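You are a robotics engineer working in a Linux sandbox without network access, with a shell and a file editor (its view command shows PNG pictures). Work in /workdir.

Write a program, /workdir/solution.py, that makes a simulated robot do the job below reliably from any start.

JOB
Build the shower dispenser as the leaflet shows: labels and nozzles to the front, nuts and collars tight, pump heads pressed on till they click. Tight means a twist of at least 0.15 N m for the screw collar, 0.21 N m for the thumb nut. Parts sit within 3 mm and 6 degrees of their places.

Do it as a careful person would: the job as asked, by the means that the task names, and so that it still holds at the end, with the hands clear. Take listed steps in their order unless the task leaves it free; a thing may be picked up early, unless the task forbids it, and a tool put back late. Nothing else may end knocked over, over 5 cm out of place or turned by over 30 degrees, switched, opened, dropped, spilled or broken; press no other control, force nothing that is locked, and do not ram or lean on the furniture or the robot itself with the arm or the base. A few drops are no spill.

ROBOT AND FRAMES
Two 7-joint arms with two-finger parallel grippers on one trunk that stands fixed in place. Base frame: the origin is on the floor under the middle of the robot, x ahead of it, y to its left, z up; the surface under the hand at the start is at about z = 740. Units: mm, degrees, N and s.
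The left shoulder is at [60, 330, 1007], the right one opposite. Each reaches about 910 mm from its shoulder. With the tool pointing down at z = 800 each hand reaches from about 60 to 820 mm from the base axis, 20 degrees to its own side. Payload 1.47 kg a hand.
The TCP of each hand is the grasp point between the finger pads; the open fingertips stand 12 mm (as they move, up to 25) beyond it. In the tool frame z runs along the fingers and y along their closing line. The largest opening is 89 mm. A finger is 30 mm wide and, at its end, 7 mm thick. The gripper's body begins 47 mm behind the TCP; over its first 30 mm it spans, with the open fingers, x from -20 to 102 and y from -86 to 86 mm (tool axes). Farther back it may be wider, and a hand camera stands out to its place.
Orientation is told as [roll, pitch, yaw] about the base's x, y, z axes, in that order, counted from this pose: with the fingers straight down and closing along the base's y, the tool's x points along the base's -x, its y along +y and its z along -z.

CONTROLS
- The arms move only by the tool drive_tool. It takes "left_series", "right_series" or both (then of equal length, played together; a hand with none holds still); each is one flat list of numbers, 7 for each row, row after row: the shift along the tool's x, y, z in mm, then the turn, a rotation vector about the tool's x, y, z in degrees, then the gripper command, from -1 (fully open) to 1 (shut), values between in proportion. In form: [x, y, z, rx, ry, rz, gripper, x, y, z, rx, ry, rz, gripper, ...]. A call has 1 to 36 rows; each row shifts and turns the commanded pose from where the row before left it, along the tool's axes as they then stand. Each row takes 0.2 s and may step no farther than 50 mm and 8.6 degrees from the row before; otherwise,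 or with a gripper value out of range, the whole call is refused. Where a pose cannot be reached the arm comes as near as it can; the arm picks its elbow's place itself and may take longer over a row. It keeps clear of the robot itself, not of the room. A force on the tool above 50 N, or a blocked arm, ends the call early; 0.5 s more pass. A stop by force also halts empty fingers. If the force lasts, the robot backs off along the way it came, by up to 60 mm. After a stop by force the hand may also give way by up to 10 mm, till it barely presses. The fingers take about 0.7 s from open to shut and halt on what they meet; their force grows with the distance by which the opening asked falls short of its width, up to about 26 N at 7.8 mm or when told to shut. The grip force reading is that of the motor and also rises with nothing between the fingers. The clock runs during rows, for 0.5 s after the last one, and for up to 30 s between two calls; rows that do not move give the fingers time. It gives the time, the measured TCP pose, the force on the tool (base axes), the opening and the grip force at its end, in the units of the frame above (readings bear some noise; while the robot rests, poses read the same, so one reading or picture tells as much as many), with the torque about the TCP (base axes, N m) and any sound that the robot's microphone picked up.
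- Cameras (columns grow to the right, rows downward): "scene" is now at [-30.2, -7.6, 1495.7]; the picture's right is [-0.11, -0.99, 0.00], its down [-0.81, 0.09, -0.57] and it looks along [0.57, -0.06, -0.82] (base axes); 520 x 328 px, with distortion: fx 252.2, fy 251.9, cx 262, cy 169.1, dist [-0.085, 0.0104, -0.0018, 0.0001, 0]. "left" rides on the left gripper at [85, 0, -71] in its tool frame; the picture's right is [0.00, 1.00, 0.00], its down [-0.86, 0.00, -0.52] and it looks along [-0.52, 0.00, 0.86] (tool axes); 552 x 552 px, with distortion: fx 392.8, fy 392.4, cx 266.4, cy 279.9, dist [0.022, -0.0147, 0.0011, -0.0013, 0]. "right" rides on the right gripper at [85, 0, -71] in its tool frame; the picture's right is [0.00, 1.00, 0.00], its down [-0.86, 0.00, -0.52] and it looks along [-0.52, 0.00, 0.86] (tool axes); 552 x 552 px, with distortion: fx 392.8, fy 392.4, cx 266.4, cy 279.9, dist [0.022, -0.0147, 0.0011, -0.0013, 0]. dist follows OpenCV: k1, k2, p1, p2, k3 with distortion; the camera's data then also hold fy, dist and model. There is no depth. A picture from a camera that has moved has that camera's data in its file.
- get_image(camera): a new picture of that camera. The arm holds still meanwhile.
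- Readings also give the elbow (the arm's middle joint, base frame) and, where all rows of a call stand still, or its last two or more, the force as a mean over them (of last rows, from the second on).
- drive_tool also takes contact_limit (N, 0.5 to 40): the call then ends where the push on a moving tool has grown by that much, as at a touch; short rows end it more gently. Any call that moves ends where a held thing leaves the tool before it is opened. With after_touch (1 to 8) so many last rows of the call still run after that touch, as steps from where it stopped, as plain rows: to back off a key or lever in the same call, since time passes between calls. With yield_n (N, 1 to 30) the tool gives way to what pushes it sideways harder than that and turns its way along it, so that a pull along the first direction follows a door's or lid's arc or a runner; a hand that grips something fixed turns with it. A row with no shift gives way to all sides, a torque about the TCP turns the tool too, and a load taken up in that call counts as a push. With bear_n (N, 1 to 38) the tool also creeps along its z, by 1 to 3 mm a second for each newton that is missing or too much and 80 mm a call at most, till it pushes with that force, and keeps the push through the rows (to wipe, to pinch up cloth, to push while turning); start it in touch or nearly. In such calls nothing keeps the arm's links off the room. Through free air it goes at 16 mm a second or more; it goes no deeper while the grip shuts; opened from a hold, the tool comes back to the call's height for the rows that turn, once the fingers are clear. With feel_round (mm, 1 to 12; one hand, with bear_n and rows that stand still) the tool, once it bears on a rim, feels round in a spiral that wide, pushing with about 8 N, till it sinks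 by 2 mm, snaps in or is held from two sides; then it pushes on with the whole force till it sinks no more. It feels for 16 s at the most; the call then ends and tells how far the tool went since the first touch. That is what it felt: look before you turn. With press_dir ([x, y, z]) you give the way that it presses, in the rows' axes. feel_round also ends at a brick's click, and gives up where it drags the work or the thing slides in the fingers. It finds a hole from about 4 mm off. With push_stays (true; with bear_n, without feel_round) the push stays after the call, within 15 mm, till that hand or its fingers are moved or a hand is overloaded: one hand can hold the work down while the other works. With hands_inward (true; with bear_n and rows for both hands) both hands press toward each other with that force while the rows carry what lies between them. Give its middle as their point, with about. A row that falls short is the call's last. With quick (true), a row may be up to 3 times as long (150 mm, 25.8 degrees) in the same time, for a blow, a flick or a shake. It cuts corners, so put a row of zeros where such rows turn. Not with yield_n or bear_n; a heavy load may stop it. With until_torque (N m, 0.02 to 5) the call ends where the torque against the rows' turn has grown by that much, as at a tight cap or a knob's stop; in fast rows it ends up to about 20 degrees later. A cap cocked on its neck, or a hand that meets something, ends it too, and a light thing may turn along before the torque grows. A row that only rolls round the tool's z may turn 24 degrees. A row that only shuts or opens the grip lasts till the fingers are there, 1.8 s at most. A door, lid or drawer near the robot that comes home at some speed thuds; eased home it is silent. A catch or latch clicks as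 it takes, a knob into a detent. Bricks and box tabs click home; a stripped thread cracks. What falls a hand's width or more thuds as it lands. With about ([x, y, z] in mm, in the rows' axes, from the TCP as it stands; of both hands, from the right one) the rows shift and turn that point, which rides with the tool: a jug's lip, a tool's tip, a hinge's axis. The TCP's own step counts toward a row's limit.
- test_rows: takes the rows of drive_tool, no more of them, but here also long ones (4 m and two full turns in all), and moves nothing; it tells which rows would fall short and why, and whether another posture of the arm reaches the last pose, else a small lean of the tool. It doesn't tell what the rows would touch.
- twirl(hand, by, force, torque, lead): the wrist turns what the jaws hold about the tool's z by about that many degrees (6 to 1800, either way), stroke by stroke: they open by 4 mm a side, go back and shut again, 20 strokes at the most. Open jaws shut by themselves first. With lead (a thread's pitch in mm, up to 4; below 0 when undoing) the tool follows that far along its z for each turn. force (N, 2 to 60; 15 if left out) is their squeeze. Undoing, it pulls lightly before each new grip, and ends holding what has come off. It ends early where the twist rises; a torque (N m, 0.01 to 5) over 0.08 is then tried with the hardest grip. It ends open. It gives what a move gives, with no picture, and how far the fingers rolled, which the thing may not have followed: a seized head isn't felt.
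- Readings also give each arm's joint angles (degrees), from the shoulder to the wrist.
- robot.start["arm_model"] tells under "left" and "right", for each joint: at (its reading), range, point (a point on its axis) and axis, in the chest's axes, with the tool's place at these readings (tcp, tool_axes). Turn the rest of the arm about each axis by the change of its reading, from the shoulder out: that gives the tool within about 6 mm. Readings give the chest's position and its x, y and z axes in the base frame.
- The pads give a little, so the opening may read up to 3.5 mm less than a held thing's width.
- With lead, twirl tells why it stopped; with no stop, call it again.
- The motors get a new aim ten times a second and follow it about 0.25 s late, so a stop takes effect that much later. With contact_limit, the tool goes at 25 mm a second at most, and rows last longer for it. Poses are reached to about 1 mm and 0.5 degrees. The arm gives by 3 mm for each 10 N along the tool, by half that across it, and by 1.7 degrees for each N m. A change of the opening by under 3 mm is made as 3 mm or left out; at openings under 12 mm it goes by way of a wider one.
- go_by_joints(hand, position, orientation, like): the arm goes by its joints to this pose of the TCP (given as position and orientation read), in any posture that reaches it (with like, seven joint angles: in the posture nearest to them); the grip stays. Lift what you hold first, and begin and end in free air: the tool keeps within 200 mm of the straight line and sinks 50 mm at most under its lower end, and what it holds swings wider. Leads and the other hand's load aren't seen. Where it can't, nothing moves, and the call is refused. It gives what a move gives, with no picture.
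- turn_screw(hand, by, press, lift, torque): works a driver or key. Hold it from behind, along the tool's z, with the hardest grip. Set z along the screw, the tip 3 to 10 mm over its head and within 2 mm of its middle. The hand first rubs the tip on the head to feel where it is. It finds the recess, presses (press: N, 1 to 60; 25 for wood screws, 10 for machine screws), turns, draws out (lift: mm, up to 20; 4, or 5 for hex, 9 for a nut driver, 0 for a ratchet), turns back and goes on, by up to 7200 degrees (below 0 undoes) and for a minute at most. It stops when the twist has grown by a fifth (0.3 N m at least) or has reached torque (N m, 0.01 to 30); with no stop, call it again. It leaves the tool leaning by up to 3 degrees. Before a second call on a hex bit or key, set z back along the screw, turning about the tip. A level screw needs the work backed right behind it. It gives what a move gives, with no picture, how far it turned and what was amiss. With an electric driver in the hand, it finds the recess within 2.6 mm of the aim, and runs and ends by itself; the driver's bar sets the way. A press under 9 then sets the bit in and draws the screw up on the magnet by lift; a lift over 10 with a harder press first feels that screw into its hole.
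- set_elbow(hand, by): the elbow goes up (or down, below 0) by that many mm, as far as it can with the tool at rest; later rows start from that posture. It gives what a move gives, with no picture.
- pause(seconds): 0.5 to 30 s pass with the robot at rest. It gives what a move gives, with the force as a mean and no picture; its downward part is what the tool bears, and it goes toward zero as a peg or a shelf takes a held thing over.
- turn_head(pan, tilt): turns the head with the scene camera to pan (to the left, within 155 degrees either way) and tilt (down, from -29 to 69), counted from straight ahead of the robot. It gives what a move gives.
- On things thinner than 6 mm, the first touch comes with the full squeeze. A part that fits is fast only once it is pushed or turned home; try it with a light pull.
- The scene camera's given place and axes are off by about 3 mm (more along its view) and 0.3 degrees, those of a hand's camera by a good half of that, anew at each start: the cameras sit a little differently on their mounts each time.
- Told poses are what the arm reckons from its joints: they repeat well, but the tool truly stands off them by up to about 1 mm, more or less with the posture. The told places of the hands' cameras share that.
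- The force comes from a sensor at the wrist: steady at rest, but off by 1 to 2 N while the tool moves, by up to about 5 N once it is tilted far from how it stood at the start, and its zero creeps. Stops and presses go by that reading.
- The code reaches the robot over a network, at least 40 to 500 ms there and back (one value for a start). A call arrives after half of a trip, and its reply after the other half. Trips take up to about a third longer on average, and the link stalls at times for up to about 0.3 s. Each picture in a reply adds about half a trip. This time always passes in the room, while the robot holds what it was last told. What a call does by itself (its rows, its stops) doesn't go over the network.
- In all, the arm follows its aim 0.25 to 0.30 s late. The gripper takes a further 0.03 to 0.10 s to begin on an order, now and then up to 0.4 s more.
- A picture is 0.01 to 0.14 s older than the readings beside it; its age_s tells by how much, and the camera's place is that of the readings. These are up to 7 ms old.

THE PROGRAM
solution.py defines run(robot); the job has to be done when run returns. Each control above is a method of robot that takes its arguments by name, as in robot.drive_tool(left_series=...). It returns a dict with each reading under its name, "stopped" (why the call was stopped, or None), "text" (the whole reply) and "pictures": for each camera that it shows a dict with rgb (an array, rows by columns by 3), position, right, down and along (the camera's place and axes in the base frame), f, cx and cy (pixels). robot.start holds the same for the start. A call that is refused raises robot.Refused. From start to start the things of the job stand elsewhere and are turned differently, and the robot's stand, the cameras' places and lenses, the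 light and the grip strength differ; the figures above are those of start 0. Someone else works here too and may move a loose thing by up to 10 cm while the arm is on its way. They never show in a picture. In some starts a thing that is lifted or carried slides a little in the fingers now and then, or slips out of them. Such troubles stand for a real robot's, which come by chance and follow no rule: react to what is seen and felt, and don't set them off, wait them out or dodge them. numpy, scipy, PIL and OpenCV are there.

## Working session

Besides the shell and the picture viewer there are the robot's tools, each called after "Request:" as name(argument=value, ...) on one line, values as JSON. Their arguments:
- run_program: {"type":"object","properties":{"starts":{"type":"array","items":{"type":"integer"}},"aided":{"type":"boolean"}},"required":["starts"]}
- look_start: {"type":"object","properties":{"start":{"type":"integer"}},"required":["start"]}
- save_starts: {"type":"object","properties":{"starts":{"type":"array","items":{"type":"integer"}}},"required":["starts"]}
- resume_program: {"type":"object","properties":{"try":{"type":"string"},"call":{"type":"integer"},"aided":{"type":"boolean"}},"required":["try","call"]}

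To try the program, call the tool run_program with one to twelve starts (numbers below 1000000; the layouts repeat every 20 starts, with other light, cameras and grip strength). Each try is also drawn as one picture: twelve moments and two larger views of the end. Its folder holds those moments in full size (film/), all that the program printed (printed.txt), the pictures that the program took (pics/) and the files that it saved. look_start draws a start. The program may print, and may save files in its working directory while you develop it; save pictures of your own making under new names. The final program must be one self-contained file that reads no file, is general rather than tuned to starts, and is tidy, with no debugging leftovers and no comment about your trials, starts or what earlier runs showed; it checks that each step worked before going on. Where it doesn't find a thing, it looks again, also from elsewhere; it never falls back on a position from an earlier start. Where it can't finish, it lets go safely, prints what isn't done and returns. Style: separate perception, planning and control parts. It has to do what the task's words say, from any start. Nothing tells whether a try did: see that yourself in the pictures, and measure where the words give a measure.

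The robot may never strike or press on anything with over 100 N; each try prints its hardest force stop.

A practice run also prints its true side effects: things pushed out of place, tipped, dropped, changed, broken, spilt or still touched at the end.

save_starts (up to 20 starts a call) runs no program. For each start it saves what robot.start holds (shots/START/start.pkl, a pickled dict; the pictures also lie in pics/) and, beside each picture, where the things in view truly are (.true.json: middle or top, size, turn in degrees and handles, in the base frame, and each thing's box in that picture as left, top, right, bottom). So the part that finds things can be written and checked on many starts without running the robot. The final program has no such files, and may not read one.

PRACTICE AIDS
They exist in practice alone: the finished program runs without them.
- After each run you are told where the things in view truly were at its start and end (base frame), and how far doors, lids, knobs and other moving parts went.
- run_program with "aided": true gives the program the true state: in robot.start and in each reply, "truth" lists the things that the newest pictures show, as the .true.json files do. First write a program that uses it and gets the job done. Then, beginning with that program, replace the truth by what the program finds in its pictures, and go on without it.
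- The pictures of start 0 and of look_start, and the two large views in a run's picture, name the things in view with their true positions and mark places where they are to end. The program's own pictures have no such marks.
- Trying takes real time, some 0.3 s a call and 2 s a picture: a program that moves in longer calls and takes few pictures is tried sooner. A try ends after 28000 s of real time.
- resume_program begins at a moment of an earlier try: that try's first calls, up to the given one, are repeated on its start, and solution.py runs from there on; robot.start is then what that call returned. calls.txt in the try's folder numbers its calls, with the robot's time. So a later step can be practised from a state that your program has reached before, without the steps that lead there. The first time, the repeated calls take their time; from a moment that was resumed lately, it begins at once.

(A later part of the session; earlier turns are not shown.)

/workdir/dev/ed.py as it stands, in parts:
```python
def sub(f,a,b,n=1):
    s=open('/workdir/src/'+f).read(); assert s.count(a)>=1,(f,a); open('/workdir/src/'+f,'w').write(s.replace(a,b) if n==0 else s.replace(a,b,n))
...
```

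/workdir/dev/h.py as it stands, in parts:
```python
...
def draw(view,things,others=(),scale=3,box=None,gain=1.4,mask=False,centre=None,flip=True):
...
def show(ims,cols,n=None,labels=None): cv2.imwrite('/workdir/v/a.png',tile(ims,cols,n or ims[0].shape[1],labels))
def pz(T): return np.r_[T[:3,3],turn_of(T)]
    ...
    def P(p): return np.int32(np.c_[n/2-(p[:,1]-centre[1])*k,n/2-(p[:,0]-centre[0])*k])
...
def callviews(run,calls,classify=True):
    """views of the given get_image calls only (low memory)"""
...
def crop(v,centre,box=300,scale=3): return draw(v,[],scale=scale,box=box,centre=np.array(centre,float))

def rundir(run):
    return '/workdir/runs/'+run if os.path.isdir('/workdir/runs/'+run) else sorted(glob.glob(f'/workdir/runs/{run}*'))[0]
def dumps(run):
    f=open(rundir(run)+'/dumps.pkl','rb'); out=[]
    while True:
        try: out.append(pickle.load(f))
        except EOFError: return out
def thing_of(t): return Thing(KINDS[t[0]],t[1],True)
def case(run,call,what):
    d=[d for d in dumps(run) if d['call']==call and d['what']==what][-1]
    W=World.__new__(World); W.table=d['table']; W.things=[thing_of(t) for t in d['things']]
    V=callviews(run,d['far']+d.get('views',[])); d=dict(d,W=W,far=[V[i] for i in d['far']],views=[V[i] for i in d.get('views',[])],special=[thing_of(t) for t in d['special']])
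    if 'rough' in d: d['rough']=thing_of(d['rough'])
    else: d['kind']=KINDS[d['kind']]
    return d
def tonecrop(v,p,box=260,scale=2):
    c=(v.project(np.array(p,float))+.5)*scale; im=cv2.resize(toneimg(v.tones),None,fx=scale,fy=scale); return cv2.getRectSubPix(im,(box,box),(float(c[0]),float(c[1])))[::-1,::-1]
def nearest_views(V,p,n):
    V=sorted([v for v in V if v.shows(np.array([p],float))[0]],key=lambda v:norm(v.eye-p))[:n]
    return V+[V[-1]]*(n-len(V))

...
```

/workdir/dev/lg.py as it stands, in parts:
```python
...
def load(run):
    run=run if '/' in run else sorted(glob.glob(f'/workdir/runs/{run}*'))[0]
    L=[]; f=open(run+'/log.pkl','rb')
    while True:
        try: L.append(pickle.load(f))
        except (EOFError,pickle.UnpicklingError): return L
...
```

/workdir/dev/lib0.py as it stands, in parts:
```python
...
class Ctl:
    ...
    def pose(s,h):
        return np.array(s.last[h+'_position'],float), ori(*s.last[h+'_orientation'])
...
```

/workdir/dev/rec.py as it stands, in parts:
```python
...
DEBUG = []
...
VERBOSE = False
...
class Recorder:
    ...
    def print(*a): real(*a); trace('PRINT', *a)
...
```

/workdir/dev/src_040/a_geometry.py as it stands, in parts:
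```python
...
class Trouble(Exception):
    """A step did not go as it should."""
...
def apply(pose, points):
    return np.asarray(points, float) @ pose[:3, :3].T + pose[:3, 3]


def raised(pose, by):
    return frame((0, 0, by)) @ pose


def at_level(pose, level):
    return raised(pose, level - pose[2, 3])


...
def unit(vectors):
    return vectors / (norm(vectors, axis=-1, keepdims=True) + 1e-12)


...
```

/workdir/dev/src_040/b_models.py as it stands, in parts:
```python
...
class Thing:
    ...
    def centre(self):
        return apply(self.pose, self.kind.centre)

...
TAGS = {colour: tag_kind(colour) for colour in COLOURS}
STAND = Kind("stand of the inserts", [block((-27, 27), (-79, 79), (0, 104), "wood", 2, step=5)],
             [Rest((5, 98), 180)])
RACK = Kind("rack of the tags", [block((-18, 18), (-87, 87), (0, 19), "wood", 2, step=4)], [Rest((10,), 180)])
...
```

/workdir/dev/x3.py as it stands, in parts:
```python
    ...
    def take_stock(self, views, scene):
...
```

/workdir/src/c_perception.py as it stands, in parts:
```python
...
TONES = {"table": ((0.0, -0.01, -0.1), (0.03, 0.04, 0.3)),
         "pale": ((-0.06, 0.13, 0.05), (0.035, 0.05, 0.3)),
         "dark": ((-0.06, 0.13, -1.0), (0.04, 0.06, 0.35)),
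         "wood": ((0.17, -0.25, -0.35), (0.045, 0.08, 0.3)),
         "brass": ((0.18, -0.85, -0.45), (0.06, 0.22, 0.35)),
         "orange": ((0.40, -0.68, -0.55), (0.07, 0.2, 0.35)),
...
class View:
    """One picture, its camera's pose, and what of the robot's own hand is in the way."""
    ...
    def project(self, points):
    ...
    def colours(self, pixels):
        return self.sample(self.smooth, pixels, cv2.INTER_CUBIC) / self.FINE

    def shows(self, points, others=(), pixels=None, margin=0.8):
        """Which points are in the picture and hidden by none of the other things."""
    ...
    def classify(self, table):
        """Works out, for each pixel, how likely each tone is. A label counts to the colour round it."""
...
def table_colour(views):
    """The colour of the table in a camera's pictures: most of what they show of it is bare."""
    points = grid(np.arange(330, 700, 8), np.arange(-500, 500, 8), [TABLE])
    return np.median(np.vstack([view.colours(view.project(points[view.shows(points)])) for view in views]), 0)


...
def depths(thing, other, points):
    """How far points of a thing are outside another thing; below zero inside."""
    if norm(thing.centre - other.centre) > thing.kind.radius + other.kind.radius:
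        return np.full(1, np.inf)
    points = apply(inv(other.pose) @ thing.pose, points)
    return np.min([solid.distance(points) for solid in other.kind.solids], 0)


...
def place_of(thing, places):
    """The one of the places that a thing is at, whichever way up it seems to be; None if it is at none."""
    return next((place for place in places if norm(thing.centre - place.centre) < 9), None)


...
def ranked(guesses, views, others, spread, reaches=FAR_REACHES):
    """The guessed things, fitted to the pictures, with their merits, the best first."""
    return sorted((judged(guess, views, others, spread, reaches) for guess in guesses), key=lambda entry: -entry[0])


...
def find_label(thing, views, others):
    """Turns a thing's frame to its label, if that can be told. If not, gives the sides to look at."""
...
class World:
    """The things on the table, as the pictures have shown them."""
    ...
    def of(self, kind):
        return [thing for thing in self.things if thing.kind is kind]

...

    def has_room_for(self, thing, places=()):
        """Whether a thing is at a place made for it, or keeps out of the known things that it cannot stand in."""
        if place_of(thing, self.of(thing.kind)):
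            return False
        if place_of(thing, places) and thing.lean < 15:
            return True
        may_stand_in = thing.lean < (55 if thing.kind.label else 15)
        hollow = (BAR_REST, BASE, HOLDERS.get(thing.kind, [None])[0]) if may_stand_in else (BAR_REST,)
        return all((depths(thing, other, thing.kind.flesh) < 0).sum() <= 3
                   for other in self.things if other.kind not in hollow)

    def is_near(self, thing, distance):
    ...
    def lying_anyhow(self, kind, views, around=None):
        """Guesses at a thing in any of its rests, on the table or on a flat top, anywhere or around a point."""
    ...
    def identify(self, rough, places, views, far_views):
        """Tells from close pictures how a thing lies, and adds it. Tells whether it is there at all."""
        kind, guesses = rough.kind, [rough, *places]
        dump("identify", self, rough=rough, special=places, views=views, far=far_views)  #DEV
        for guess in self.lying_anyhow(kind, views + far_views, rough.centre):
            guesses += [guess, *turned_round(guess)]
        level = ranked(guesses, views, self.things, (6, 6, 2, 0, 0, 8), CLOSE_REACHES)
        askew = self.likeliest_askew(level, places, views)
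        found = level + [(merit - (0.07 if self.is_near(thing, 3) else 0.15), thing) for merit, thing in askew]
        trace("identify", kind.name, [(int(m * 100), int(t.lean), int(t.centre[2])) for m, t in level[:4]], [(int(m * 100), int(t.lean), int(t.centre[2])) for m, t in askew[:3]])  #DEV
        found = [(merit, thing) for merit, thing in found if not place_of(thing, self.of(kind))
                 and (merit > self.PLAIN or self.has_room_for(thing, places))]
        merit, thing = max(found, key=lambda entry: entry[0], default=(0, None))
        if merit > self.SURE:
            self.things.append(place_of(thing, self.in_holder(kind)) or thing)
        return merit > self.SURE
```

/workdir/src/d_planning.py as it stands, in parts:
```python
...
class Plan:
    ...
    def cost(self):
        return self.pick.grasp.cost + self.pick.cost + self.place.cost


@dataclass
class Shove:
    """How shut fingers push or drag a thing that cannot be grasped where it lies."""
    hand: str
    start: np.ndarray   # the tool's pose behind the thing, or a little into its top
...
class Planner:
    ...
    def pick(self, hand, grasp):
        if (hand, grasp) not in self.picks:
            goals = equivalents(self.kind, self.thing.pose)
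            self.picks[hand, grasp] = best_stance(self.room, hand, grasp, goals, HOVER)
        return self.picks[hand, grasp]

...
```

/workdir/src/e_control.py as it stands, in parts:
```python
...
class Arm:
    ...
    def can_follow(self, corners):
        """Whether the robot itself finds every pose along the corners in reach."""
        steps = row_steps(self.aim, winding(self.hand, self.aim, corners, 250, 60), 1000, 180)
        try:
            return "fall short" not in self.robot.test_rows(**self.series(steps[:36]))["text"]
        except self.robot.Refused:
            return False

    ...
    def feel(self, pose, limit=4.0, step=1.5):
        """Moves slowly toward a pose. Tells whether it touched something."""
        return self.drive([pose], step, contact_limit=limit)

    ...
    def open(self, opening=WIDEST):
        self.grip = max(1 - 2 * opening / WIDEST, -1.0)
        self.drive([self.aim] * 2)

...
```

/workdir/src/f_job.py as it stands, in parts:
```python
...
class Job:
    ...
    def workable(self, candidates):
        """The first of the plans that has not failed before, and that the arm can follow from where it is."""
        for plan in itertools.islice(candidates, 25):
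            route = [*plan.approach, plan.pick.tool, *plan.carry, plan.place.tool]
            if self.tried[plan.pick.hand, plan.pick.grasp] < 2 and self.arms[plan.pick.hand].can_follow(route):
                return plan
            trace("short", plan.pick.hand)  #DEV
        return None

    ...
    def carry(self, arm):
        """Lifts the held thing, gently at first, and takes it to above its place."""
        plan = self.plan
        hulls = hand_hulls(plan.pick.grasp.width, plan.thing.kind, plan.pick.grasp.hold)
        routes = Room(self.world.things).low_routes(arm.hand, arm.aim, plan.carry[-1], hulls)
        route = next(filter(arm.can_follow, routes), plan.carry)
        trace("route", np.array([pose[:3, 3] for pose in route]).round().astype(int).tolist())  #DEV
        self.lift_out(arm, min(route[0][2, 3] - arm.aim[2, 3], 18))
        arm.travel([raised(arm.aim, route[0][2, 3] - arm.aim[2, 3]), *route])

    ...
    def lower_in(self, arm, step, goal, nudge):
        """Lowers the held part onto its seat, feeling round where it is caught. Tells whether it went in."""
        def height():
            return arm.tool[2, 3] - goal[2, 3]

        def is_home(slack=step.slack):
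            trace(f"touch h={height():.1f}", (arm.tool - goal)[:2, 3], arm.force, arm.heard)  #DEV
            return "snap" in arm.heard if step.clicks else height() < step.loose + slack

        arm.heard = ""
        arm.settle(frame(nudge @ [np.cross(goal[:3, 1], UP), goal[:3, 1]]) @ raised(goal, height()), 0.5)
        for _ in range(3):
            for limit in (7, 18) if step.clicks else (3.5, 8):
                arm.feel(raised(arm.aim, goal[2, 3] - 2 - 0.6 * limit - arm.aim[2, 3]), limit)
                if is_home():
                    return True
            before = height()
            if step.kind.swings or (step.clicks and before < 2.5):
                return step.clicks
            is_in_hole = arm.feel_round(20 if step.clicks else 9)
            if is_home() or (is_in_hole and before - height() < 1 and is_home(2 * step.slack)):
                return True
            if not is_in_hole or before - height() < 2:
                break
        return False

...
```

```bash
cd /workdir; python3 - <<'E'
import pickle,numpy as np
f=open('runs/041_start55/log.pkl','rb'); i=-1
while i<905:
    n,kw,r=pickle.load(f); i+=1
    if (636<=i<=667 or i>899) and isinstance(r,dict):
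        if n=='test_rows': print(i,r['text'][:300]); continue
        if n in('pause','get_image'): continue
        print(i,n[:5],kw.get('contact_limit'),len(kw.get('left_series',[]))//7,r['left_position'],r['left_orientation'],r['left_joint angles'],r['left_elbow'],(r['stopped'] or '')[:90],[l[:200] for l in r['text'].split('\n') if ':' not in l[:28] and 'allow' not in l and 'stopped' not in l])
E
grep -n "PLAN\|RELAY\|touch\|identify" runs/040_start55/trace.txt | sed -n '/orange tag/,$p' | cut -c1-200 | head -20
```

```text
636 left hand would fall short: row 7, 8, 9, 10, 11 (row 7: the arm would meet the robot's body; short by 33.0 mm and 11.0 degrees; another posture of the arm reaches the last pose)
637 left hand would fall short: row 7, 8, 9, 10, 11, 12 (row 7: the arm would meet the robot's body; short by 4.0 mm and 32.0 degrees; another posture of the arm reaches the last pose)
638 every row is in reach
639 drive 12 6 [308.3, 0.5, 786.4] [-0.2, -33.2, -0.3] [-36.4, -33.7, 106.3, 153.9, 2.1, 5.8, -106.7] [-51.0, 186.1, 1242.9]  []
640 drive None 36 [427.0, 15.3, 823.5] [-0.2, 52.4, 153.1] [-54.8, -41.1, 107.9, 138.6, 168.4, 16.3, -120.7] [-16.9, 133.8, 1217.1]  []
641 drive None 7 [447.8, 17.5, 820.8] [-0.3, 67.2, 179.6] [-52.1, -78.7, 111.0, 120.5, 176.5, -8.5, -82.3] [-80.0, 70.0, 1046.1]  []
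643 drive None 1 [446.8, 18.3, 822.1] [-0.2, 67.1, 179.6] [-51.8, -78.5, 110.9, 120.9, 176.4, -8.5, -82.3] [-81.0, 71.0, 1047.0]  []
644 drive None 1 [446.5, 18.0, 821.7] [-0.3, 66.6, -179.9] [-52.4, -77.7, 111.1, 120.3, 176.1, -9.3, -82.5] [-78.1, 70.1, 1051.1]  []
645 drive None 1 [446.2, 17.4, 821.9] [1.1, 66.6, -179.3] [-51.9, -77.7, 111.0, 121.0, 176.2, -8.2, -82.2] [-80.0, 71.3, 1051.0]  []
646 drive None 1 [447.6, 18.7, 820.5] [-0.3, 66.6, 179.5] [-52.2, -77.9, 111.2, 120.9, 175.9, -8.3, -82.3] [-79.0, 69.9, 1050.0]  []
649 drive None 2 [448.3, 18.7, 800.7] [-0.3, 67.1, 179.5] [-52.6, -81.7, 113.2, 119.5, 176.5, -8.0, -79.0] [-80.0, 68.1, 1029.1]  []
650 drive None 1 [448.2, 18.8, 800.0] [-0.4, 66.5, 179.0] [-52.6, -81.0, 113.3, 120.0, 176.0, -7.2, -79.2] [-78.9, 68.1, 1033.0]  []
651 drive None 1 [448.3, 18.7, 800.0] [-0.4, 66.6, 178.9] [-52.6, -81.0, 113.3, 120.0, 176.0, -7.2, -79.2] [-79.0, 67.9, 1032.2]  []
652 drive None 1 [448.3, 18.4, 799.9] [-1.7, 67.1, 178.3] [-52.8, -81.8, 113.3, 119.2, 176.1, -8.3, -79.0] [-79.0, 68.0, 1027.9]  []
655 drive None 1 [448.2, 18.9, 800.0] [-0.4, 67.1, 179.0] [-52.3, -81.8, 113.2, 120.0, 176.3, -7.3, -78.8] [-81.0, 69.0, 1027.8]  []
656 drive 3.5 17 [447.8, 18.9, 794.6] [-0.3, 67.0, 179.1] [-52.4, -82.6, 113.8, 119.7, 176.1, -7.2, -77.7] [-81.0, 68.0, 1024.1] stopped in row 7 (left hand): the force on the tool changed by as much as was asked; the c []
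657 drive 8 15 [448.1, 18.8, 794.2] [-0.8, 67.1, 178.8] [-52.5, -82.8, 114.0, 119.3, 175.8, -7.6, -77.3] [-80.0, 67.8, 1022.1] stopped in row 5 (left hand): the force on the tool changed by as much as was asked; the c []
658 drive 12 3 [448.2, 19.3, 800.5] [-1.0, 67.1, 178.6] [-52.4, -81.8, 113.5, 119.8, 174.9, -7.6, -77.5] [-81.0, 68.9, 1028.2]  []
661 drive None 1 [449.3, 17.8, 800.8] [-0.1, 68.4, 179.5] [-51.9, -83.9, 113.2, 119.3, 175.8, -7.9, -76.5] [-83.1, 69.0, 1018.1]  []
662 drive None 1 [450.7, 19.3, 800.6] [-0.2, 68.4, 179.5] [-52.0, -83.9, 113.2, 119.4, 175.8, -7.7, -76.4] [-82.9, 68.9, 1017.0]  []
663 drive None 1 [450.6, 19.1, 800.5] [-0.2, 68.4, 179.4] [-52.0, -83.9, 113.2, 119.4, 175.8, -7.7, -76.4] [-82.9, 68.9, 1017.0]  []
664 drive None 1 [449.6, 18.7, 800.4] [-1.5, 68.4, 178.2] [-52.0, -83.9, 113.3, 119.3, 175.5, -8.0, -76.6] [-82.9, 68.9, 1017.0]  []
665 drive 3.5 18 [449.6, 19.0, 799.6] [-1.5, 68.4, 178.2] [-52.0, -84.1, 113.4, 119.2, 175.6, -8.0, -76.5] [-83.0, 69.1, 1016.1]  []
666 drive 8 2 [449.6, 19.0, 799.6] [-1.5, 68.4, 178.2] [-52.0, -84.1, 113.4, 119.2, 175.6, -8.0, -76.5] [-83.0, 69.1, 1016.1]  []
667 drive None 1 [449.6, 19.0, 799.6] [-1.5, 68.4, 178.2] [-52.0, -84.1, 113.4, 119.2, 175.6, -8.0, -76.5] [-83.0, 69.1, 1016.1]  []
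900 drive 8 2 [454.4, 19.8, 796.8] [0.7, 68.5, -179.6] [-52.5, -84.9, 114.2, 119.1, 172.6, -7.3, -71.8] [-81.0, 68.1, 1012.0]  []
902 drive 12 36 [453.5, 20.5, 905.1] [0.6, 68.5, -179.6] [-49.5, -68.4, 104.7, 124.2, 159.1, -10.5, -75.4] [-80.9, 85.9, 1101.9]  []
903 drive 12 29 [452.9, 20.8, 991.9] [0.7, 68.5, -179.6] [-46.1, -54.3, 96.9, 123.0, 148.6, -17.5, -79.4] [-70.0, 119.8, 1173.0]  []
904 drive None 36 [311.6, 3.2, 991.7] [-0.1, -30.4, 4.9] [32.4, -23.5, 29.8, 139.9, -21.3, 49.9, -101.5] [-17.1, 348.1, 1294.0]  []
905 drive None 1 [307.1, 2.2, 991.7] [0.1, -33.4, -0.4] [33.6, -26.2, 29.5, 143.3, -23.4, 45.8, -103.7] [-28.0, 357.0, 1289.9]  []
267:1111 PLAN orange tag left 11.5 [366.1,287.9,765.] 0.0 tilt -32.0
276:1222 identify orange tag [(62, 0, 759), (62, 0, 759), (62, 0, 759), (62, 0, 759)] [(64, 0, 759), (64, 0, 759), (64, 0, 759)]
278:1246 identify blue tag [(50, 0, 764), (50, 0, 764), (16, 0, 772), (16, 0, 772)] [(67, 6, 764), (67, 6, 764), (67, 6, 764)]
281:1247 PLAN orange tag left 4.0 [413.8,11.3,760.] 0.0 tilt -32.0
292:1285 touch h=15.9 [-0.1,0.] [-1.3,-0.7,-0.5] 
293:1286 touch h=0.0 [0.3,0.] [0.,-0.6,0.5] 
295:1294 PLAN green tag left 11.5 [377.8,397.3,765.] 0.0 tilt -32.0
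306:1332 touch h=-0.1 [0.6,0.3] [-0.1,-0.2,0.3] 
308:1340 PLAN blue tag left 5.1 [372.,342.6,765.] 0.0 tilt -32.0
319:1374 touch h=-0.0 [0.,0.4] [-0.6,-1.2,-0.4] 
```

```bash
cd /workdir; OMP_NUM_THREADS=1 python3 - <<'E'
exec(open('dev/h.py').read())
d=case('041_start55',995,'identify'); W=d['W']; K=TAGS['orange']
n=len(W.things); print(W.identify(d['rough'],d['special'],d['views'],d['far'])); t=W.things[-1]; W.things=W.things[:n]
print(pz(t.pose),t.centre,W.has_room_for(t,d['special']),[(o.kind.name,int((depths(t,o,K.flesh)<0).sum()),round(depths(t,o,K.flesh).min(),1)) for o in W.things if depths(t,o,K.flesh).min()<3],len(K.flesh))
ims=[draw(v,[t],W.things,2,300) for v in d['views']]
p=np.array((327,-1,746.)); V=nearest_views(d['far'],p,3)
ims+=[crop(v,p,300,2) for v in V]+[tonecrop(v,t.centre,300) for v in d['views']]+[tonecrop(v,p,300) for v in V]
show(ims,6)
for m,g in ranked(W.lying_anyhow(K,d['far']),d['far'],W.things,World.LEVEL)[:8]: print(round(m,2),g.centre,g.lean,W.has_room_for(g))
print([(o.kind.name,o.centre.round()) for o in W.things if norm(o.centre-p)<120])
E
```

```text
True
[497.14  19.41 763.86  33.87   5.24 173.54] [504.66  20.36 782.31] False [('base', 0, np.float64(0.7)), ('orange bottle', 246, np.float64(-12.7))] 335
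0.14 [497.11  21.25 781.95] 0.0 True
0.07 [508.2   -8.8  781.95] 0.0 True
0.06 [507.27  45.4  781.95] 0.0 True
0.0 [541.41  24.76 871.45] 0.0 True
[]
```

View /workdir/v/a.png

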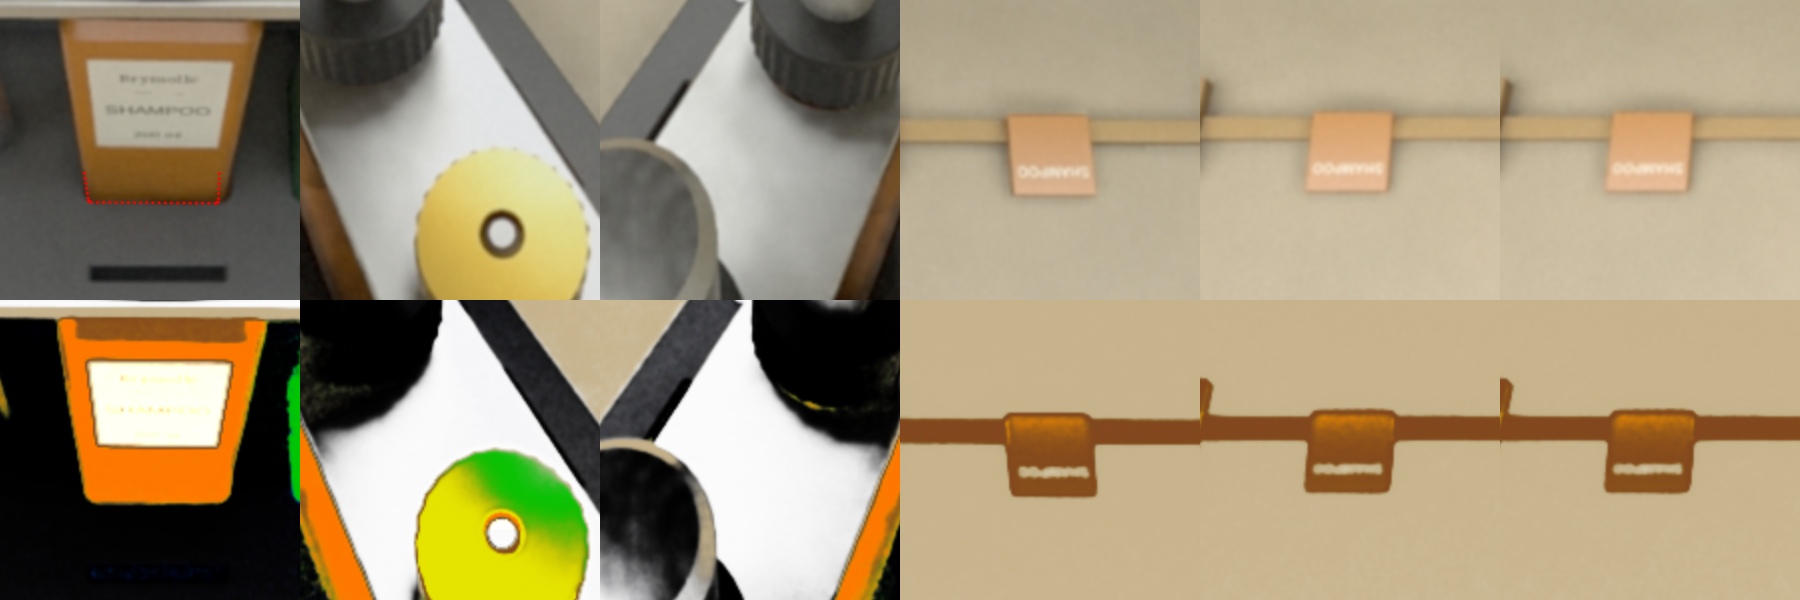

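```bash
cd /workdir; sed -n '1,124p' src/c_perception.py
```

```text
# ======================================================================================
# Perception
# ======================================================================================

# Each tone's mean and spread of log red/green, log blue/green and log green, relative to the table.
TONES = {"table": ((0.0, -0.01, -0.1), (0.03, 0.04, 0.3)),
         "pale": ((-0.06, 0.13, 0.05), (0.035, 0.05, 0.3)),
         "dark": ((-0.06, 0.13, -1.0), (0.04, 0.06, 0.35)),
         "wood": ((0.17, -0.25, -0.35), (0.045, 0.08, 0.3)),
         "brass": ((0.18, -0.85, -0.45), (0.06, 0.22, 0.35)),
         "orange": ((0.40, -0.68, -0.55), (0.07, 0.2, 0.35)),
         "green": ((-0.38, -0.21, -0.55), (0.12, 0.08, 0.35)),
         "blue": ((-0.34, 0.47, -0.65), (0.11, 0.12, 0.35))}
FAR_REACHES = (8, 5, 4, 3, 2, 2)        # how many pixels off an edge is looked for, round by round of a fit
CLOSE_REACHES = (16, 10, 6, 4, 3, 2)
GREYS = ("pale", "dark", "chrome", "paper")


class View:
    """One picture, its camera's pose, and what of the robot's own hand is in the way."""

    FINE = 64   # steps of the smoothed picture for each level of brightness

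    def __init__(self, picture, pose=None):
        if pose is None:
            pose = frame(picture["position"])
            axes = np.array([picture["right"], picture["down"], picture["along"]]).T
            pose[:3, :3] = Rotation.from_matrix(axes).as_matrix()
        self.pose, self.eye = pose, pose[:3, 3]
        self.focal = np.array([picture["f"], picture.get("fy", picture["f"])])
        self.middle = np.array([picture["cx"], picture["cy"]])
        self.dist = np.array(picture.get("dist", np.zeros(5)), float)
        self.smooth = cv2.GaussianBlur(np.asarray(picture["rgb"])[..., :3] * np.uint16(self.FINE), (0, 0), 0.7)
        self.tones = {}
        self.call = picture.get("call")  #DEV
        self.open = np.zeros(self.smooth.shape[:2], np.uint8)
        self.open[3:-3, 3:-3] = 1

    def without(self, pose, hulls):
        """The same view, with the pixels left out that show the hulls at that pose."""
        covered = np.zeros_like(self.open)
        for hull in hulls:
            corners = apply(pose, hull.corners)
            corners = corners[(corners - self.eye) @ self.pose[:3, 2] > 5]
            if len(corners) > 2:
                cv2.fillConvexPoly(covered, cv2.convexHull(self.project(corners).astype(np.int32)), 1)
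        view = copy.copy(self)
        view.open = self.open & (1 - cv2.dilate(covered, np.ones((5, 5), np.uint8)))
        return view

    def project(self, points):
        local = (np.asarray(points) - self.eye) @ self.pose[:3, :3]
        depth = np.maximum(local[..., 2], 1.0)
        x, y = local[..., 0] / depth, local[..., 1] / depth
        k1, k2, p1, p2, k3 = self.dist
        r2 = np.minimum(x * x + y * y, 2.0)
        gain = 1 + r2 * (k1 + r2 * (k2 + r2 * k3))
        near = (x * x + y * y < 2.0)
        bent = [x * gain + near * (2 * p1 * x * y + p2 * (r2 + 2 * x * x)),
                y * gain + near * (p1 * (r2 + 2 * y * y) + 2 * p2 * x * y)]
        return np.clip(np.stack(bent, -1) * self.focal + self.middle, -1e4, 1e4)

    @staticmethod
    def sample(image, pixels, how=cv2.INTER_LINEAR):
        """The image at pixels of any shape."""
        flat = pixels.reshape(-1, 2).astype(np.float32)
        padded = np.vstack([flat, np.zeros((256 - len(flat) % 256, 2), np.float32)])
        values = cv2.remap(image, padded.reshape(-1, 256, 2), None, how)
        return values.reshape(-1, *image.shape[2:])[:len(flat)].reshape(*pixels.shape[:-1], *image.shape[2:])

    def colours(self, pixels):
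        return self.sample(self.smooth, pixels, cv2.INTER_CUBIC) / self.FINE

    def shows(self, points, others=(), pixels=None, margin=0.8):
        """Which points are in the picture and hidden by none of the other things."""
        pixels = self.project(points) if pixels is None else pixels
        seen = self.sample(self.open, pixels, cv2.INTER_NEAREST) > 0
        index = np.flatnonzero(seen)
        u, v = pixels[index].T
        if not len(index):
            return seen
        middle = points[index].mean(0)
        spread, way = norm(points[index] - middle, axis=1).max(), middle - self.eye
        for other in others:
            nearest = self.eye + way * np.clip((other.centre - self.eye) @ way / (way @ way), 0, 1)
            if norm(other.centre - nearest) > other.kind.radius + spread:
                continue
            back = inv(other.pose)
            for solid in other.kind.solids:
                outline = self.project(apply(other.pose, solid.corners))
                (left, top), (right, bottom) = outline.min(0) - 10 * margin, outline.max(0) + 10 * margin
                near = index[(u > left) & (u < right) & (v > top) & (v < bottom)]
                if len(near):
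                    lifted = points[near] + 3 * unit(self.eye - points[near])
                    seen[near] &= ~solid.hides(apply(back, self.eye), apply(back, lifted), margin)
        return seen

    def classify(self, table):
        """Works out, for each pixel, how likely each tone is. A label counts to the colour round it."""
        logs = np.log((self.smooth / np.float32(self.FINE) + 6) / (np.float32(table) + 6))
        colour = np.dstack([logs[..., 0] - logs[..., 1], logs[..., 2] - logs[..., 1], logs[..., 1]])
        odds = {}
        for tone, (mean, spread) in TONES.items():
            away = (((colour - np.float32(mean)) / np.float32(spread)) ** 2).sum(2)
            odds[tone] = (1 + away / 8) ** -5.5 / np.float32(np.prod(spread) ** 0.5)
        total = sum(odds.values())
        odds["paper"] = total - odds["table"] - odds["wood"]
        odds["chrome"] = odds["pale"] + odds["dark"] / 2
        self.tones = {tone: np.uint8(np.clip(255 * value / total, 0, 255)) for tone, value in odds.items()}
        for tone in COLOURS:
            bare, around = self.tones[tone], np.zeros_like(self.open)
            for patch in cv2.findContours(np.uint8(bare > 128), cv2.RETR_EXTERNAL, cv2.CHAIN_APPROX_SIMPLE)[0]:
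                cv2.fillConvexPoly(around, cv2.convexHull(patch), 1)
            self.tones["bare " + tone], self.tones[tone] = bare, np.maximum(bare, around * self.tones["pale"])


def table_colour(views):
    """The colour of the table in a camera's pictures: most of what they show of it is bare."""
    points = grid(np.arange(330, 700, 8), np.arange(-500, 500, 8), [TABLE])
    return np.median(np.vstack([view.colours(view.project(points[view.shows(points)])) for view in views]), 0)
```

```bash
cd /workdir; OMP_NUM_THREADS=1 python3 - <<'E'
exec(open('dev/h.py').read())
d=case('041_start55',995,'identify'); W=d['W']
def col(v,pts,tab):
    c=v.colours(v.project(np.array(pts,float))).mean(0); l=np.log((c+6)/(tab+6)); return np.r_[l[0]-l[1],l[2]-l[1],l[1]]
p=np.array((327,-1,746.))
for v in d['far']:
    if v.shows(p[None])[0]:
        tab=table_colour([w for w in d['far'] if w.camera==v.camera])
        print(v.call,(v.eye-p).round(),'tag',col(v,[(335,-1,747)],tab),col(v,[(322,-1,744.6)],tab),'strip',col(v,[(340,40,743)],tab), tab)
# wood colours over several runs
for run in ('040_start57','040_start59','040_start61','040_start63','040_start64','040_start66'):
    D=dumps(run) if os.path.exists(rundir(run)+'/dumps.pkl') else []
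    if not D: continue
    T=[thing_of(t) for t in D[0]['things']]; V=list(callviews(run,D[0]['far'][:12],False).values())
    for k in (STAND,RACK):
        t=[t for t in T if t.kind is k][0]; C=[]
        for v in V:
            tab=table_colour([w for w in V if w.camera==v.camera]); P=apply(t.pose,k.solids[0].skin); N=k.solids[0].normals@t.pose[:3,:3].T
            ok=((unit(v.eye-P)*N).sum(1)>.3)&v.shows(P,[o for o in T if o is not t])
            if ok.sum()>20:
                l=np.log((v.colours(v.project(P[ok]))+6)/(tab+6)); C.append(np.c_[l[:,0]-l[:,1],l[:,2]-l[:,1],l[:,1]])
        if C: C=np.vstack(C); print(run,k.name[:5],np.percentile(C,[10,50,90,97],axis=0).T.round(2).tolist())
E
```

```text
941 [-111.  112.  405.] tag [ 0.27 -0.27 -0.08] [ 0.23 -0.15 -0.  ] strip [ 0.12 -0.23 -0.08] [153.94 140.62 111.12]
968 [-113. -111.  407.] tag [ 0.27 -0.28  0.02] [ 0.2  -0.13  0.13] strip [ 0.13 -0.23  0.02] [152.44 138.08 110.22]
040_start57 stand [[0.14, 0.19, 0.22, 0.23], [-0.35, -0.29, -0.23, -0.15], [-0.79, -0.39, -0.13, -0.06]]
040_start57 rack  [[0.1, 0.17, 0.21, 0.24], [-0.33, -0.23, -0.13, -0.05], [-0.78, -0.42, -0.25, -0.19]]
040_start61 stand [[0.12, 0.17, 0.22, 0.23], [-0.33, -0.27, -0.17, -0.12], [-0.76, -0.29, -0.05, 0.01]]
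040_start61 rack  [[0.11, 0.16, 0.2, 0.22], [-0.28, -0.21, -0.11, -0.08], [-0.78, -0.43, -0.25, -0.18]]
```

```bash
cd /workdir; cat > /tmp/e3.py <<'E'
exec(open('/workdir/dev/ed.py').read())
sub('c_perception.py','''         "green": ((-0.38''','''         "glaring orange": ((0.26, -0.18, 0.03), (0.04, 0.07, 0.12)),
         "green": ((-0.38''')
sub('c_perception.py','''np.maximum(bare, around * self.tones["pale"])
''','''np.maximum(bare, around * self.tones["pale"])
        self.tones["orange"] = cv2.add(self.tones["orange"], self.tones.pop("glaring orange"))
''')
sub('c_perception.py','''    def has_room_for(self, thing, places=()):
        """Whether a thing is at a place made for it, or keeps out of the known things that it cannot stand in."""
''','''    def has_room_for(self, thing, places=(), is_plain=False):
        """Whether a thing is at a place made for it, or keeps out of the known things that it cannot stand in.

        A thing in plain view only has to keep out of those of its own tone, which may be taken for it.
        """
''')
sub('c_perception.py','''        return all((depths(thing, other, thing.kind.flesh) < 0).sum() <= 3
                   for other in self.things if other.kind not in hollow)
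''','''        return all((depths(thing, other, thing.kind.flesh) < 0).sum() <= 3 for other in self.things
                   if other.kind not in hollow and (other.kind.tone == thing.kind.tone or not is_plain))
''')
sub('c_perception.py','''        found = [(merit, thing) for merit, thing in found if not place_of(thing, self.of(kind))
                 and (merit > self.PLAIN or self.has_room_for(thing, places))]
''','''        found = [(merit, thing) for merit, thing in found if self.has_room_for(thing, places, merit > self.PLAIN)]
''')
sub('f_job.py','''        route = next(filter(arm.can_follow, routes), plan.carry)
''','''        route = next((route for route in routes if arm.can_follow([*route, plan.lowest])), plan.carry)
''')
sub('f_job.py','''*plan.carry, plan.place.tool]''','''*plan.carry, plan.lowest]''')
sub('d_planning.py','''        return self.pick.grasp.cost + self.pick.cost + self.place.cost
''','''        return self.pick.grasp.cost + self.pick.cost + self.place.cost

    @property
    def lowest(self):
        """The arm should reach this far past the place."""
        return raised(self.place.tool, -10)
''')
sub('f_job.py','''                arm.feel(raised(arm.aim, goal[2, 3] - 2 - 0.6 * limit - arm.aim[2, 3]), limit)
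                if is_home():
                    return True
''','''                has_touched = arm.feel(at_level(arm.aim, goal[2, 3] - 2 - 0.6 * limit), limit)
                if is_home():
                    return True
                if not has_touched and height() > step.loose + step.slack + 4:
                    raise Trouble(f"the {arm.hand} arm does not reach the place of the {step.name}")
''')
E
python3 /tmp/e3.py; ls dev; head -30 dev/t2.py
```

```text
arm0.py
build.sh
calls.py
col.pkl
core0.py
cov.py
e1.py
e2.py
e3.py
e4.py
e5.py
e6.py
e7.py
e8.py
e9.py
ed.py
ev.py
fk.py
found.pkl
geo.py
h.py
hy.py
hy2.py
hy3.py
inject.py
lg.py
lib0.py
mkset.py
mkx.py
mont.py
p1.py
p2.py
p3.py
q.py
rd.py
rec.py
replay.py
replay2.py
s1.py
set.pkl
slips.py
solution_018.py
src_022
src_026
src_028
src_036
src_038
src_040
st.py
state.pkl
t.py
t2.py
t3.py
t4.py
t5.py
t6.py
tr.sh
tri.py
vm.py
x1.py
x2.py
x3.py
exec(open('/workdir/dev/h.py').read())
for s in (1,3,5,6,7,8,16,17):
  for built in (0,1):
    W=found_world(s); base=W.of(BASE)[0]; used=[]
    for st in leaflet_steps():
        if st.kind is HEAD or not built: break
        th=[t for t in W.of(st.kind) if t not in used][0]; th.pose=base.pose@frame(st.seat); used.append(th)
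    for th in W.of(HEAD):
        loc=inv(base.pose)@th.pose
        if abs(loc[1,3])>180 or abs(loc[0,3])>110: continue
        room=Room([t for t in W.things if t is not th]); R=[]
        for g in HEAD.grasps:
            tool=th.pose@g.hold
            if height_of(tool, finger_hulls(round(g.width))) < 0.7 or height_of(tool, BODY_HULLS) < 6: continue
            gf=room.gap_going_down(tool,finger_hulls(round(g.width+5))); gb=room.gap_going_down(tool,BODY_HULLS)
            R.append((round(min(gf,gb-3),1),round(gf,1),round(gb,1),round(heading(g.hold[:3,1])-90),round(np.degrees(np.arcsin(g.hold[2,0]))),[round(spare_reach(h,tool)) for h in SIDE]))
        print(s,built,pz(loc)[[0,1,5]].round(),[tuple(map(lambda v:v if isinstance(v,list) else float(v),r)) for r in sorted(R,reverse=True)[:3]])
```

```bash
cd /workdir; grep -l "take_stock" dev/*.py; cat dev/ev.py | head -40
```

```text
dev/mkx.py
dev/solution_018.py
dev/t.py
dev/x3.py
"""python3 dev/ev.py RUN[,RUN] [seek|identify] [calls]: re-evaluates dumped searches against the truth"""
exec(open('/workdir/dev/h.py').read())
NAMES={'orange':'shampoo','green':'conditioner','blue':'body wash'}
def truth_of(run,d,kind):
    n=kind.name.split(); name=kind.name if n[0] not in NAMES else NAMES[n[0]]+(' refill bottle' if n[1]=='bottle' else ' tag')
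    f=open(rundir(run)+'/log.pkl','rb'); T=[]; lo=min(d['far'][-12:]); known=[thing_of(t).centre for t in d['things'] if t[0]==kind.name]
    for i in range(d['call']+1):
        r=pickle.load(f)[2]
        if i>=lo and isinstance(r,dict): T+=[t for t in r.get('truth') or [] if t['name']==name]
    return max(T,key=lambda t:min([norm(k-t['centre']) for k in known]+[999])) if T else None
def one(a):
    run,call,what,tr=a; cv2.setNumThreads(1); d=case(run,call,what); W=d['W']; t0=time.time(); c=np.array(tr['centre'])
    f=lambda m,t: f"{m*100:.0f}@{norm(t.centre-c):.0f}/{t.lean:.0f}"
    if what=='seek':
        k=d['kind']; R=ranked(d['special']+W.lying_anyhow(k,d['far']),d['far'],W.things,World.LEVEL)
        out=' '.join(f(m,t) for m,t in [x for x in R if W.has_room_for(x[1])][:5])
    else:
        k=d['rough'].kind; L=[]; globals()['trace']=lambda *a:L.append(a)
        ok=W.identify(d['rough'],d['special'],d['views'],d['far']); out=f"rough {norm(d['rough'].centre-c):.0f} "+(f(0,W.things[-1])[1:] if ok else 'NONE')+f' {L[-1][2][:3]} {L[-1][3][:2]}'.replace(', ',',')
    return f"{run[-7:]} {call} {what[:2]} {k.name} {c.round().astype(int)} z{tr['foot_top_z']} {out} {time.time()-t0:.0f}s"
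if __name__=='__main__':
    jobs=[]; seen=set()
    for run in sys.argv[1].split(','):
        for d in dumps(run):
            if len(sys.argv)>2 and d['what'] not in sys.argv[2] or len(sys.argv)>3 and d['call'] not in eval(sys.argv[3]): continue
            k=KINDS[d.get('kind') or d['rough'][0]]; tr=truth_of(run,d,k)
            if tr is None: print(run,d['call'],k.name,'no truth'); continue
            key=(run,d['what'],k.name,tuple(np.round(np.array(tr['centre'])/5)),d['what']=='identify' and norm(thing_of(d['rough']).centre-tr['centre'])>40)
            if key not in seen or len(sys.argv)>3: seen.add(key); jobs.append((run,d['call'],d['what'],tr))
    from multiprocessing import Pool
    print('\n'.join(Pool(2,maxtasksperchild=1).map(one,jobs,1)))
```

```bash
cd /workdir; cat > dev/t7.py <<'E'
"""initial survey on the first pictures of the runs of a batch, with and without the glare tone"""
exec(open('/workdir/dev/h.py').read())
def one(run):
    cv2.setNumThreads(1)
    f=open(rundir(run)+'/log.pkl','rb'); calls=[]; i=-1
    while True:
        n,kw,r=pickle.load(f); i+=1
        if n=='get_image':
            if kw['camera']=='scene': sp=r['pictures']['scene']; break
            calls.append(i)
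    res=[]
    for glare in (True,False):
        TONES['glaring orange']=((0.26,-0.18,0.03),(0.04,0.07,0.12)) if glare else ((9,9,9),(.1,.1,.1))
        V=list(callviews(run,calls).values()); sc=View(sp); sc.classify(table_colour([sc]))
        W=World(V); DEBUG.clear(); W.take_stock(V,sc)
        L={}
        for t in W.things:
            if t.kind.label and t.kind.tone=='orange' and not t.front_known: find_label(t,V,W.things)
        res.append((W.things,[(t.kind.name[:8],round(t.merit,2)) for t in DEBUG if t.kind.tone in('orange','wood') and t.merit>0.03]))
    a,b=res[0][0],res[1][0]
    return run,len(a),len(b),round(max(min(norm(x.centre-y.centre) for y in b if y.kind is x.kind) for x in a),1),[(x[0],float(x[1])) for x in res[0][1]],[float(x[1]) for x in res[1][1]]
from multiprocessing import Pool
for r in Pool(2).imap(one,[f'040_start{s}' for s in range(55,67)]): print(*r)
E
export OMP_NUM_THREADS=1; time python3 dev/t7.py; python3 - <<'E'
exec(open('/workdir/dev/h.py').read())
d=case('041_start55',995,'identify'); W=d['W']; K=TAGS['orange']; VERBOSE=True
print(W.identify(d['rough'],d['special'],d['views'],d['far']))
for m,g in ranked(W.lying_anyhow(K,d['far']),d['far'],W.things,World.LEVEL)[:4]: print(round(m,2),g.centre,g.lean,W.has_room_for(g))
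for c in (428,600):
    d=case('041_start55',c,'identify'); W=d['W']; print(W.identify(d['rough'],d['special'],d['views'],d['far']))
E
```

```text
040_start55 23 23 0.0 [('stand of', 0.62), ('stand of', 0.22), ('stand of', 0.2), ('stand of', 0.16), ('rack of ', 0.63), ('rack of ', 0.43), ('rack of ', 0.42), ('rack of ', 0.29), ('orange b', 0.72), ('orange b', 0.1), ('orange b', 0.09), ('orange b', 0.08), ('orange t', 0.78)] [0.64, 0.23, 0.2, 0.15, 0.64, 0.44, 0.42, 0.3, 0.72, 0.1, 0.09, 0.08, 0.75]
040_start56 23 23 0.0 [('stand of', 0.75), ('stand of', 0.32), ('stand of', 0.08), ('stand of', 0.07), ('rack of ', 0.56), ('rack of ', 0.34), ('rack of ', 0.3), ('rack of ', 0.18), ('orange b', 0.72), ('orange b', 0.1), ('orange b', 0.09), ('orange b', 0.08), ('orange t', 0.76)] [0.76, 0.32, 0.08, 0.07, 0.57, 0.35, 0.31, 0.19, 0.71, 0.1, 0.09, 0.08, 0.76]
040_start57 23 23 0.0 [('stand of', 0.66), ('stand of', 0.37), ('stand of', 0.28), ('stand of', 0.25), ('rack of ', 0.56), ('rack of ', 0.38), ('rack of ', 0.31), ('rack of ', 0.28), ('orange b', 0.72), ('orange b', 0.22), ('orange b', 0.16), ('orange b', 0.12), ('orange t', 0.76)] [0.67, 0.37, 0.28, 0.26, 0.56, 0.38, 0.31, 0.29, 0.72, 0.22, 0.16, 0.12, 0.76]
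040_start58 23 23 0.0 [('stand of', 0.75), ('stand of', 0.33), ('stand of', 0.33), ('stand of', 0.23), ('rack of ', 0.57), ('rack of ', 0.33), ('rack of ', 0.31), ('rack of ', 0.21), ('orange b', 0.81), ('orange b', 0.16), ('orange b', 0.1), ('orange b', 0.04), ('orange t', 0.72)] [0.75, 0.33, 0.33, 0.24, 0.59, 0.34, 0.32, 0.21, 0.81, 0.16, 0.1, 0.04, 0.7]
040_start59 23 23 0.0 [('stand of', 0.67), ('stand of', 0.34), ('stand of', 0.06), ('stand of', 0.03), ('rack of ', 0.57), ('rack of ', 0.37), ('rack of ', 0.36), ('rack of ', 0.25), ('orange b', 0.72), ('orange b', 0.11), ('orange b', 0.09), ('orange t', 0.77)] [0.68, 0.35, 0.06, 0.03, 0.58, 0.38, 0.36, 0.26, 0.71, 0.12, 0.08, 0.77]
040_start60 23 23 0.0 [('stand of', 0.7), ('stand of', 0.3), ('stand of', 0.3), ('stand of', 0.16), ('rack of ', 0.49), ('rack of ', 0.31), ('rack of ', 0.28), ('rack of ', 0.23), ('orange b', 0.73), ('orange b', 0.13), ('orange b', 0.06), ('orange b', 0.06), ('orange t', 0.78)] [0.72, 0.31, 0.3, 0.16, 0.5, 0.31, 0.29, 0.23, 0.73, 0.13, 0.06, 0.05, 0.77]
040_start61 23 23 0.0 [('stand of', 0.63), ('stand of', 0.31), ('stand of', 0.26), ('stand of', 0.06), ('rack of ', 0.6), ('rack of ', 0.35), ('rack of ', 0.34), ('rack of ', 0.24), ('orange b', 0.58), ('orange b', 0.15), ('orange b', 0.12), ('orange b', 0.1), ('orange t', 0.79)] [0.65, 0.32, 0.26, 0.06, 0.61, 0.35, 0.34, 0.24, 0.54, 0.16, 0.11, 0.1, 0.79]
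040_start62 23 23 0.0 [('stand of', 0.71), ('stand of', 0.29), ('stand of', 0.28), ('stand of', 0.19), ('rack of ', 0.59), ('rack of ', 0.39), ('rack of ', 0.29), ('rack of ', 0.22), ('orange b', 0.79), ('orange b', 0.17), ('orange b', 0.09), ('orange b', 0.08), ('orange t', 0.81)] [0.72, 0.29, 0.28, 0.19, 0.6, 0.4, 0.3, 0.23, 0.79, 0.17, 0.09, 0.08, 0.81]
040_start63 23 23 0.0 [('stand of', 0.65), ('stand of', 0.28), ('stand of', 0.23), ('stand of', 0.09), ('rack of ', 0.59), ('rack of ', 0.35), ('rack of ', 0.33), ('rack of ', 0.29), ('orange b', 0.75), ('orange b', 0.15), ('orange b', 0.11), ('orange b', 0.1), ('orange t', 0.77)] [0.66, 0.29, 0.24, 0.1, 0.61, 0.36, 0.34, 0.3, 0.75, 0.13, 0.12, 0.1, 0.77]
040_start64 23 23 0.0 [('stand of', 0.68), ('stand of', 0.36), ('stand of', 0.3), ('stand of', 0.04), ('rack of ', 0.6), ('rack of ', 0.37), ('rack of ', 0.29), ('rack of ', 0.24), ('orange b', 0.55), ('orange b', 0.15), ('orange b', 0.14), ('orange t', 0.77)] [0.69, 0.37, 0.3, 0.04, 0.64, 0.39, 0.31, 0.21, 0.54, 0.14, 0.13, 0.71]
040_start65 23 23 0.0 [('stand of', 0.65), ('stand of', 0.3), ('stand of', 0.28), ('stand of', 0.21), ('rack of ', 0.61), ('rack of ', 0.35), ('rack of ', 0.34), ('rack of ', 0.23), ('orange b', 0.76), ('orange b', 0.1), ('orange b', 0.1), ('orange b', 0.07), ('orange t', 0.83)] [0.66, 0.3, 0.29, 0.21, 0.62, 0.36, 0.35, 0.23, 0.76, 0.1, 0.08, 0.07, 0.83]
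040_start66 23 23 0.0 [('stand of', 0.69), ('stand of', 0.24), ('stand of', 0.24), ('stand of', 0.11), ('rack of ', 0.57), ('rack of ', 0.32), ('rack of ', 0.32), ('rack of ', 0.2), ('orange b', 0.74), ('orange b', 0.18), ('orange b', 0.09), ('orange b', 0.08), ('orange t', 0.8)] [0.7, 0.25, 0.24, 0.11, 0.58, 0.32, 0.32, 0.21, 0.73, 0.18, 0.09, 0.08, 0.79]
identify orange tag [(26, 0, 781), (26, 0, 781), (26, 0, 781), (26, 0, 781)] [(76, 22, 782), (76, 22, 782), (76, 22, 782)]
True
0.42 [327.35  -2.18 741.8 ] 89.99999999999999 True
0.15 [323.26  -1.76 759.95] 0.0 True
0.11 [526.62  -8.5  781.95] 0.0 True
0.08 [325.78 -27.63 741.8 ] 89.99999999999999 True
identify orange tag [(55, 89, 746), (55, 89, 746), (54, 89, 746), (54, 89, 746)] [(55, 89, 746), (55, 89, 746), (55, 89, 746)]
True
identify orange tag [(51, 89, 741), (51, 89, 741), (37, 89, 749), (19, 89, 742)] [(74, 79, 745), (74, 79, 745), (68, 104, 746)]
True
real	6m50.969s
user	13m18.263s
sys	0m10.290s
```

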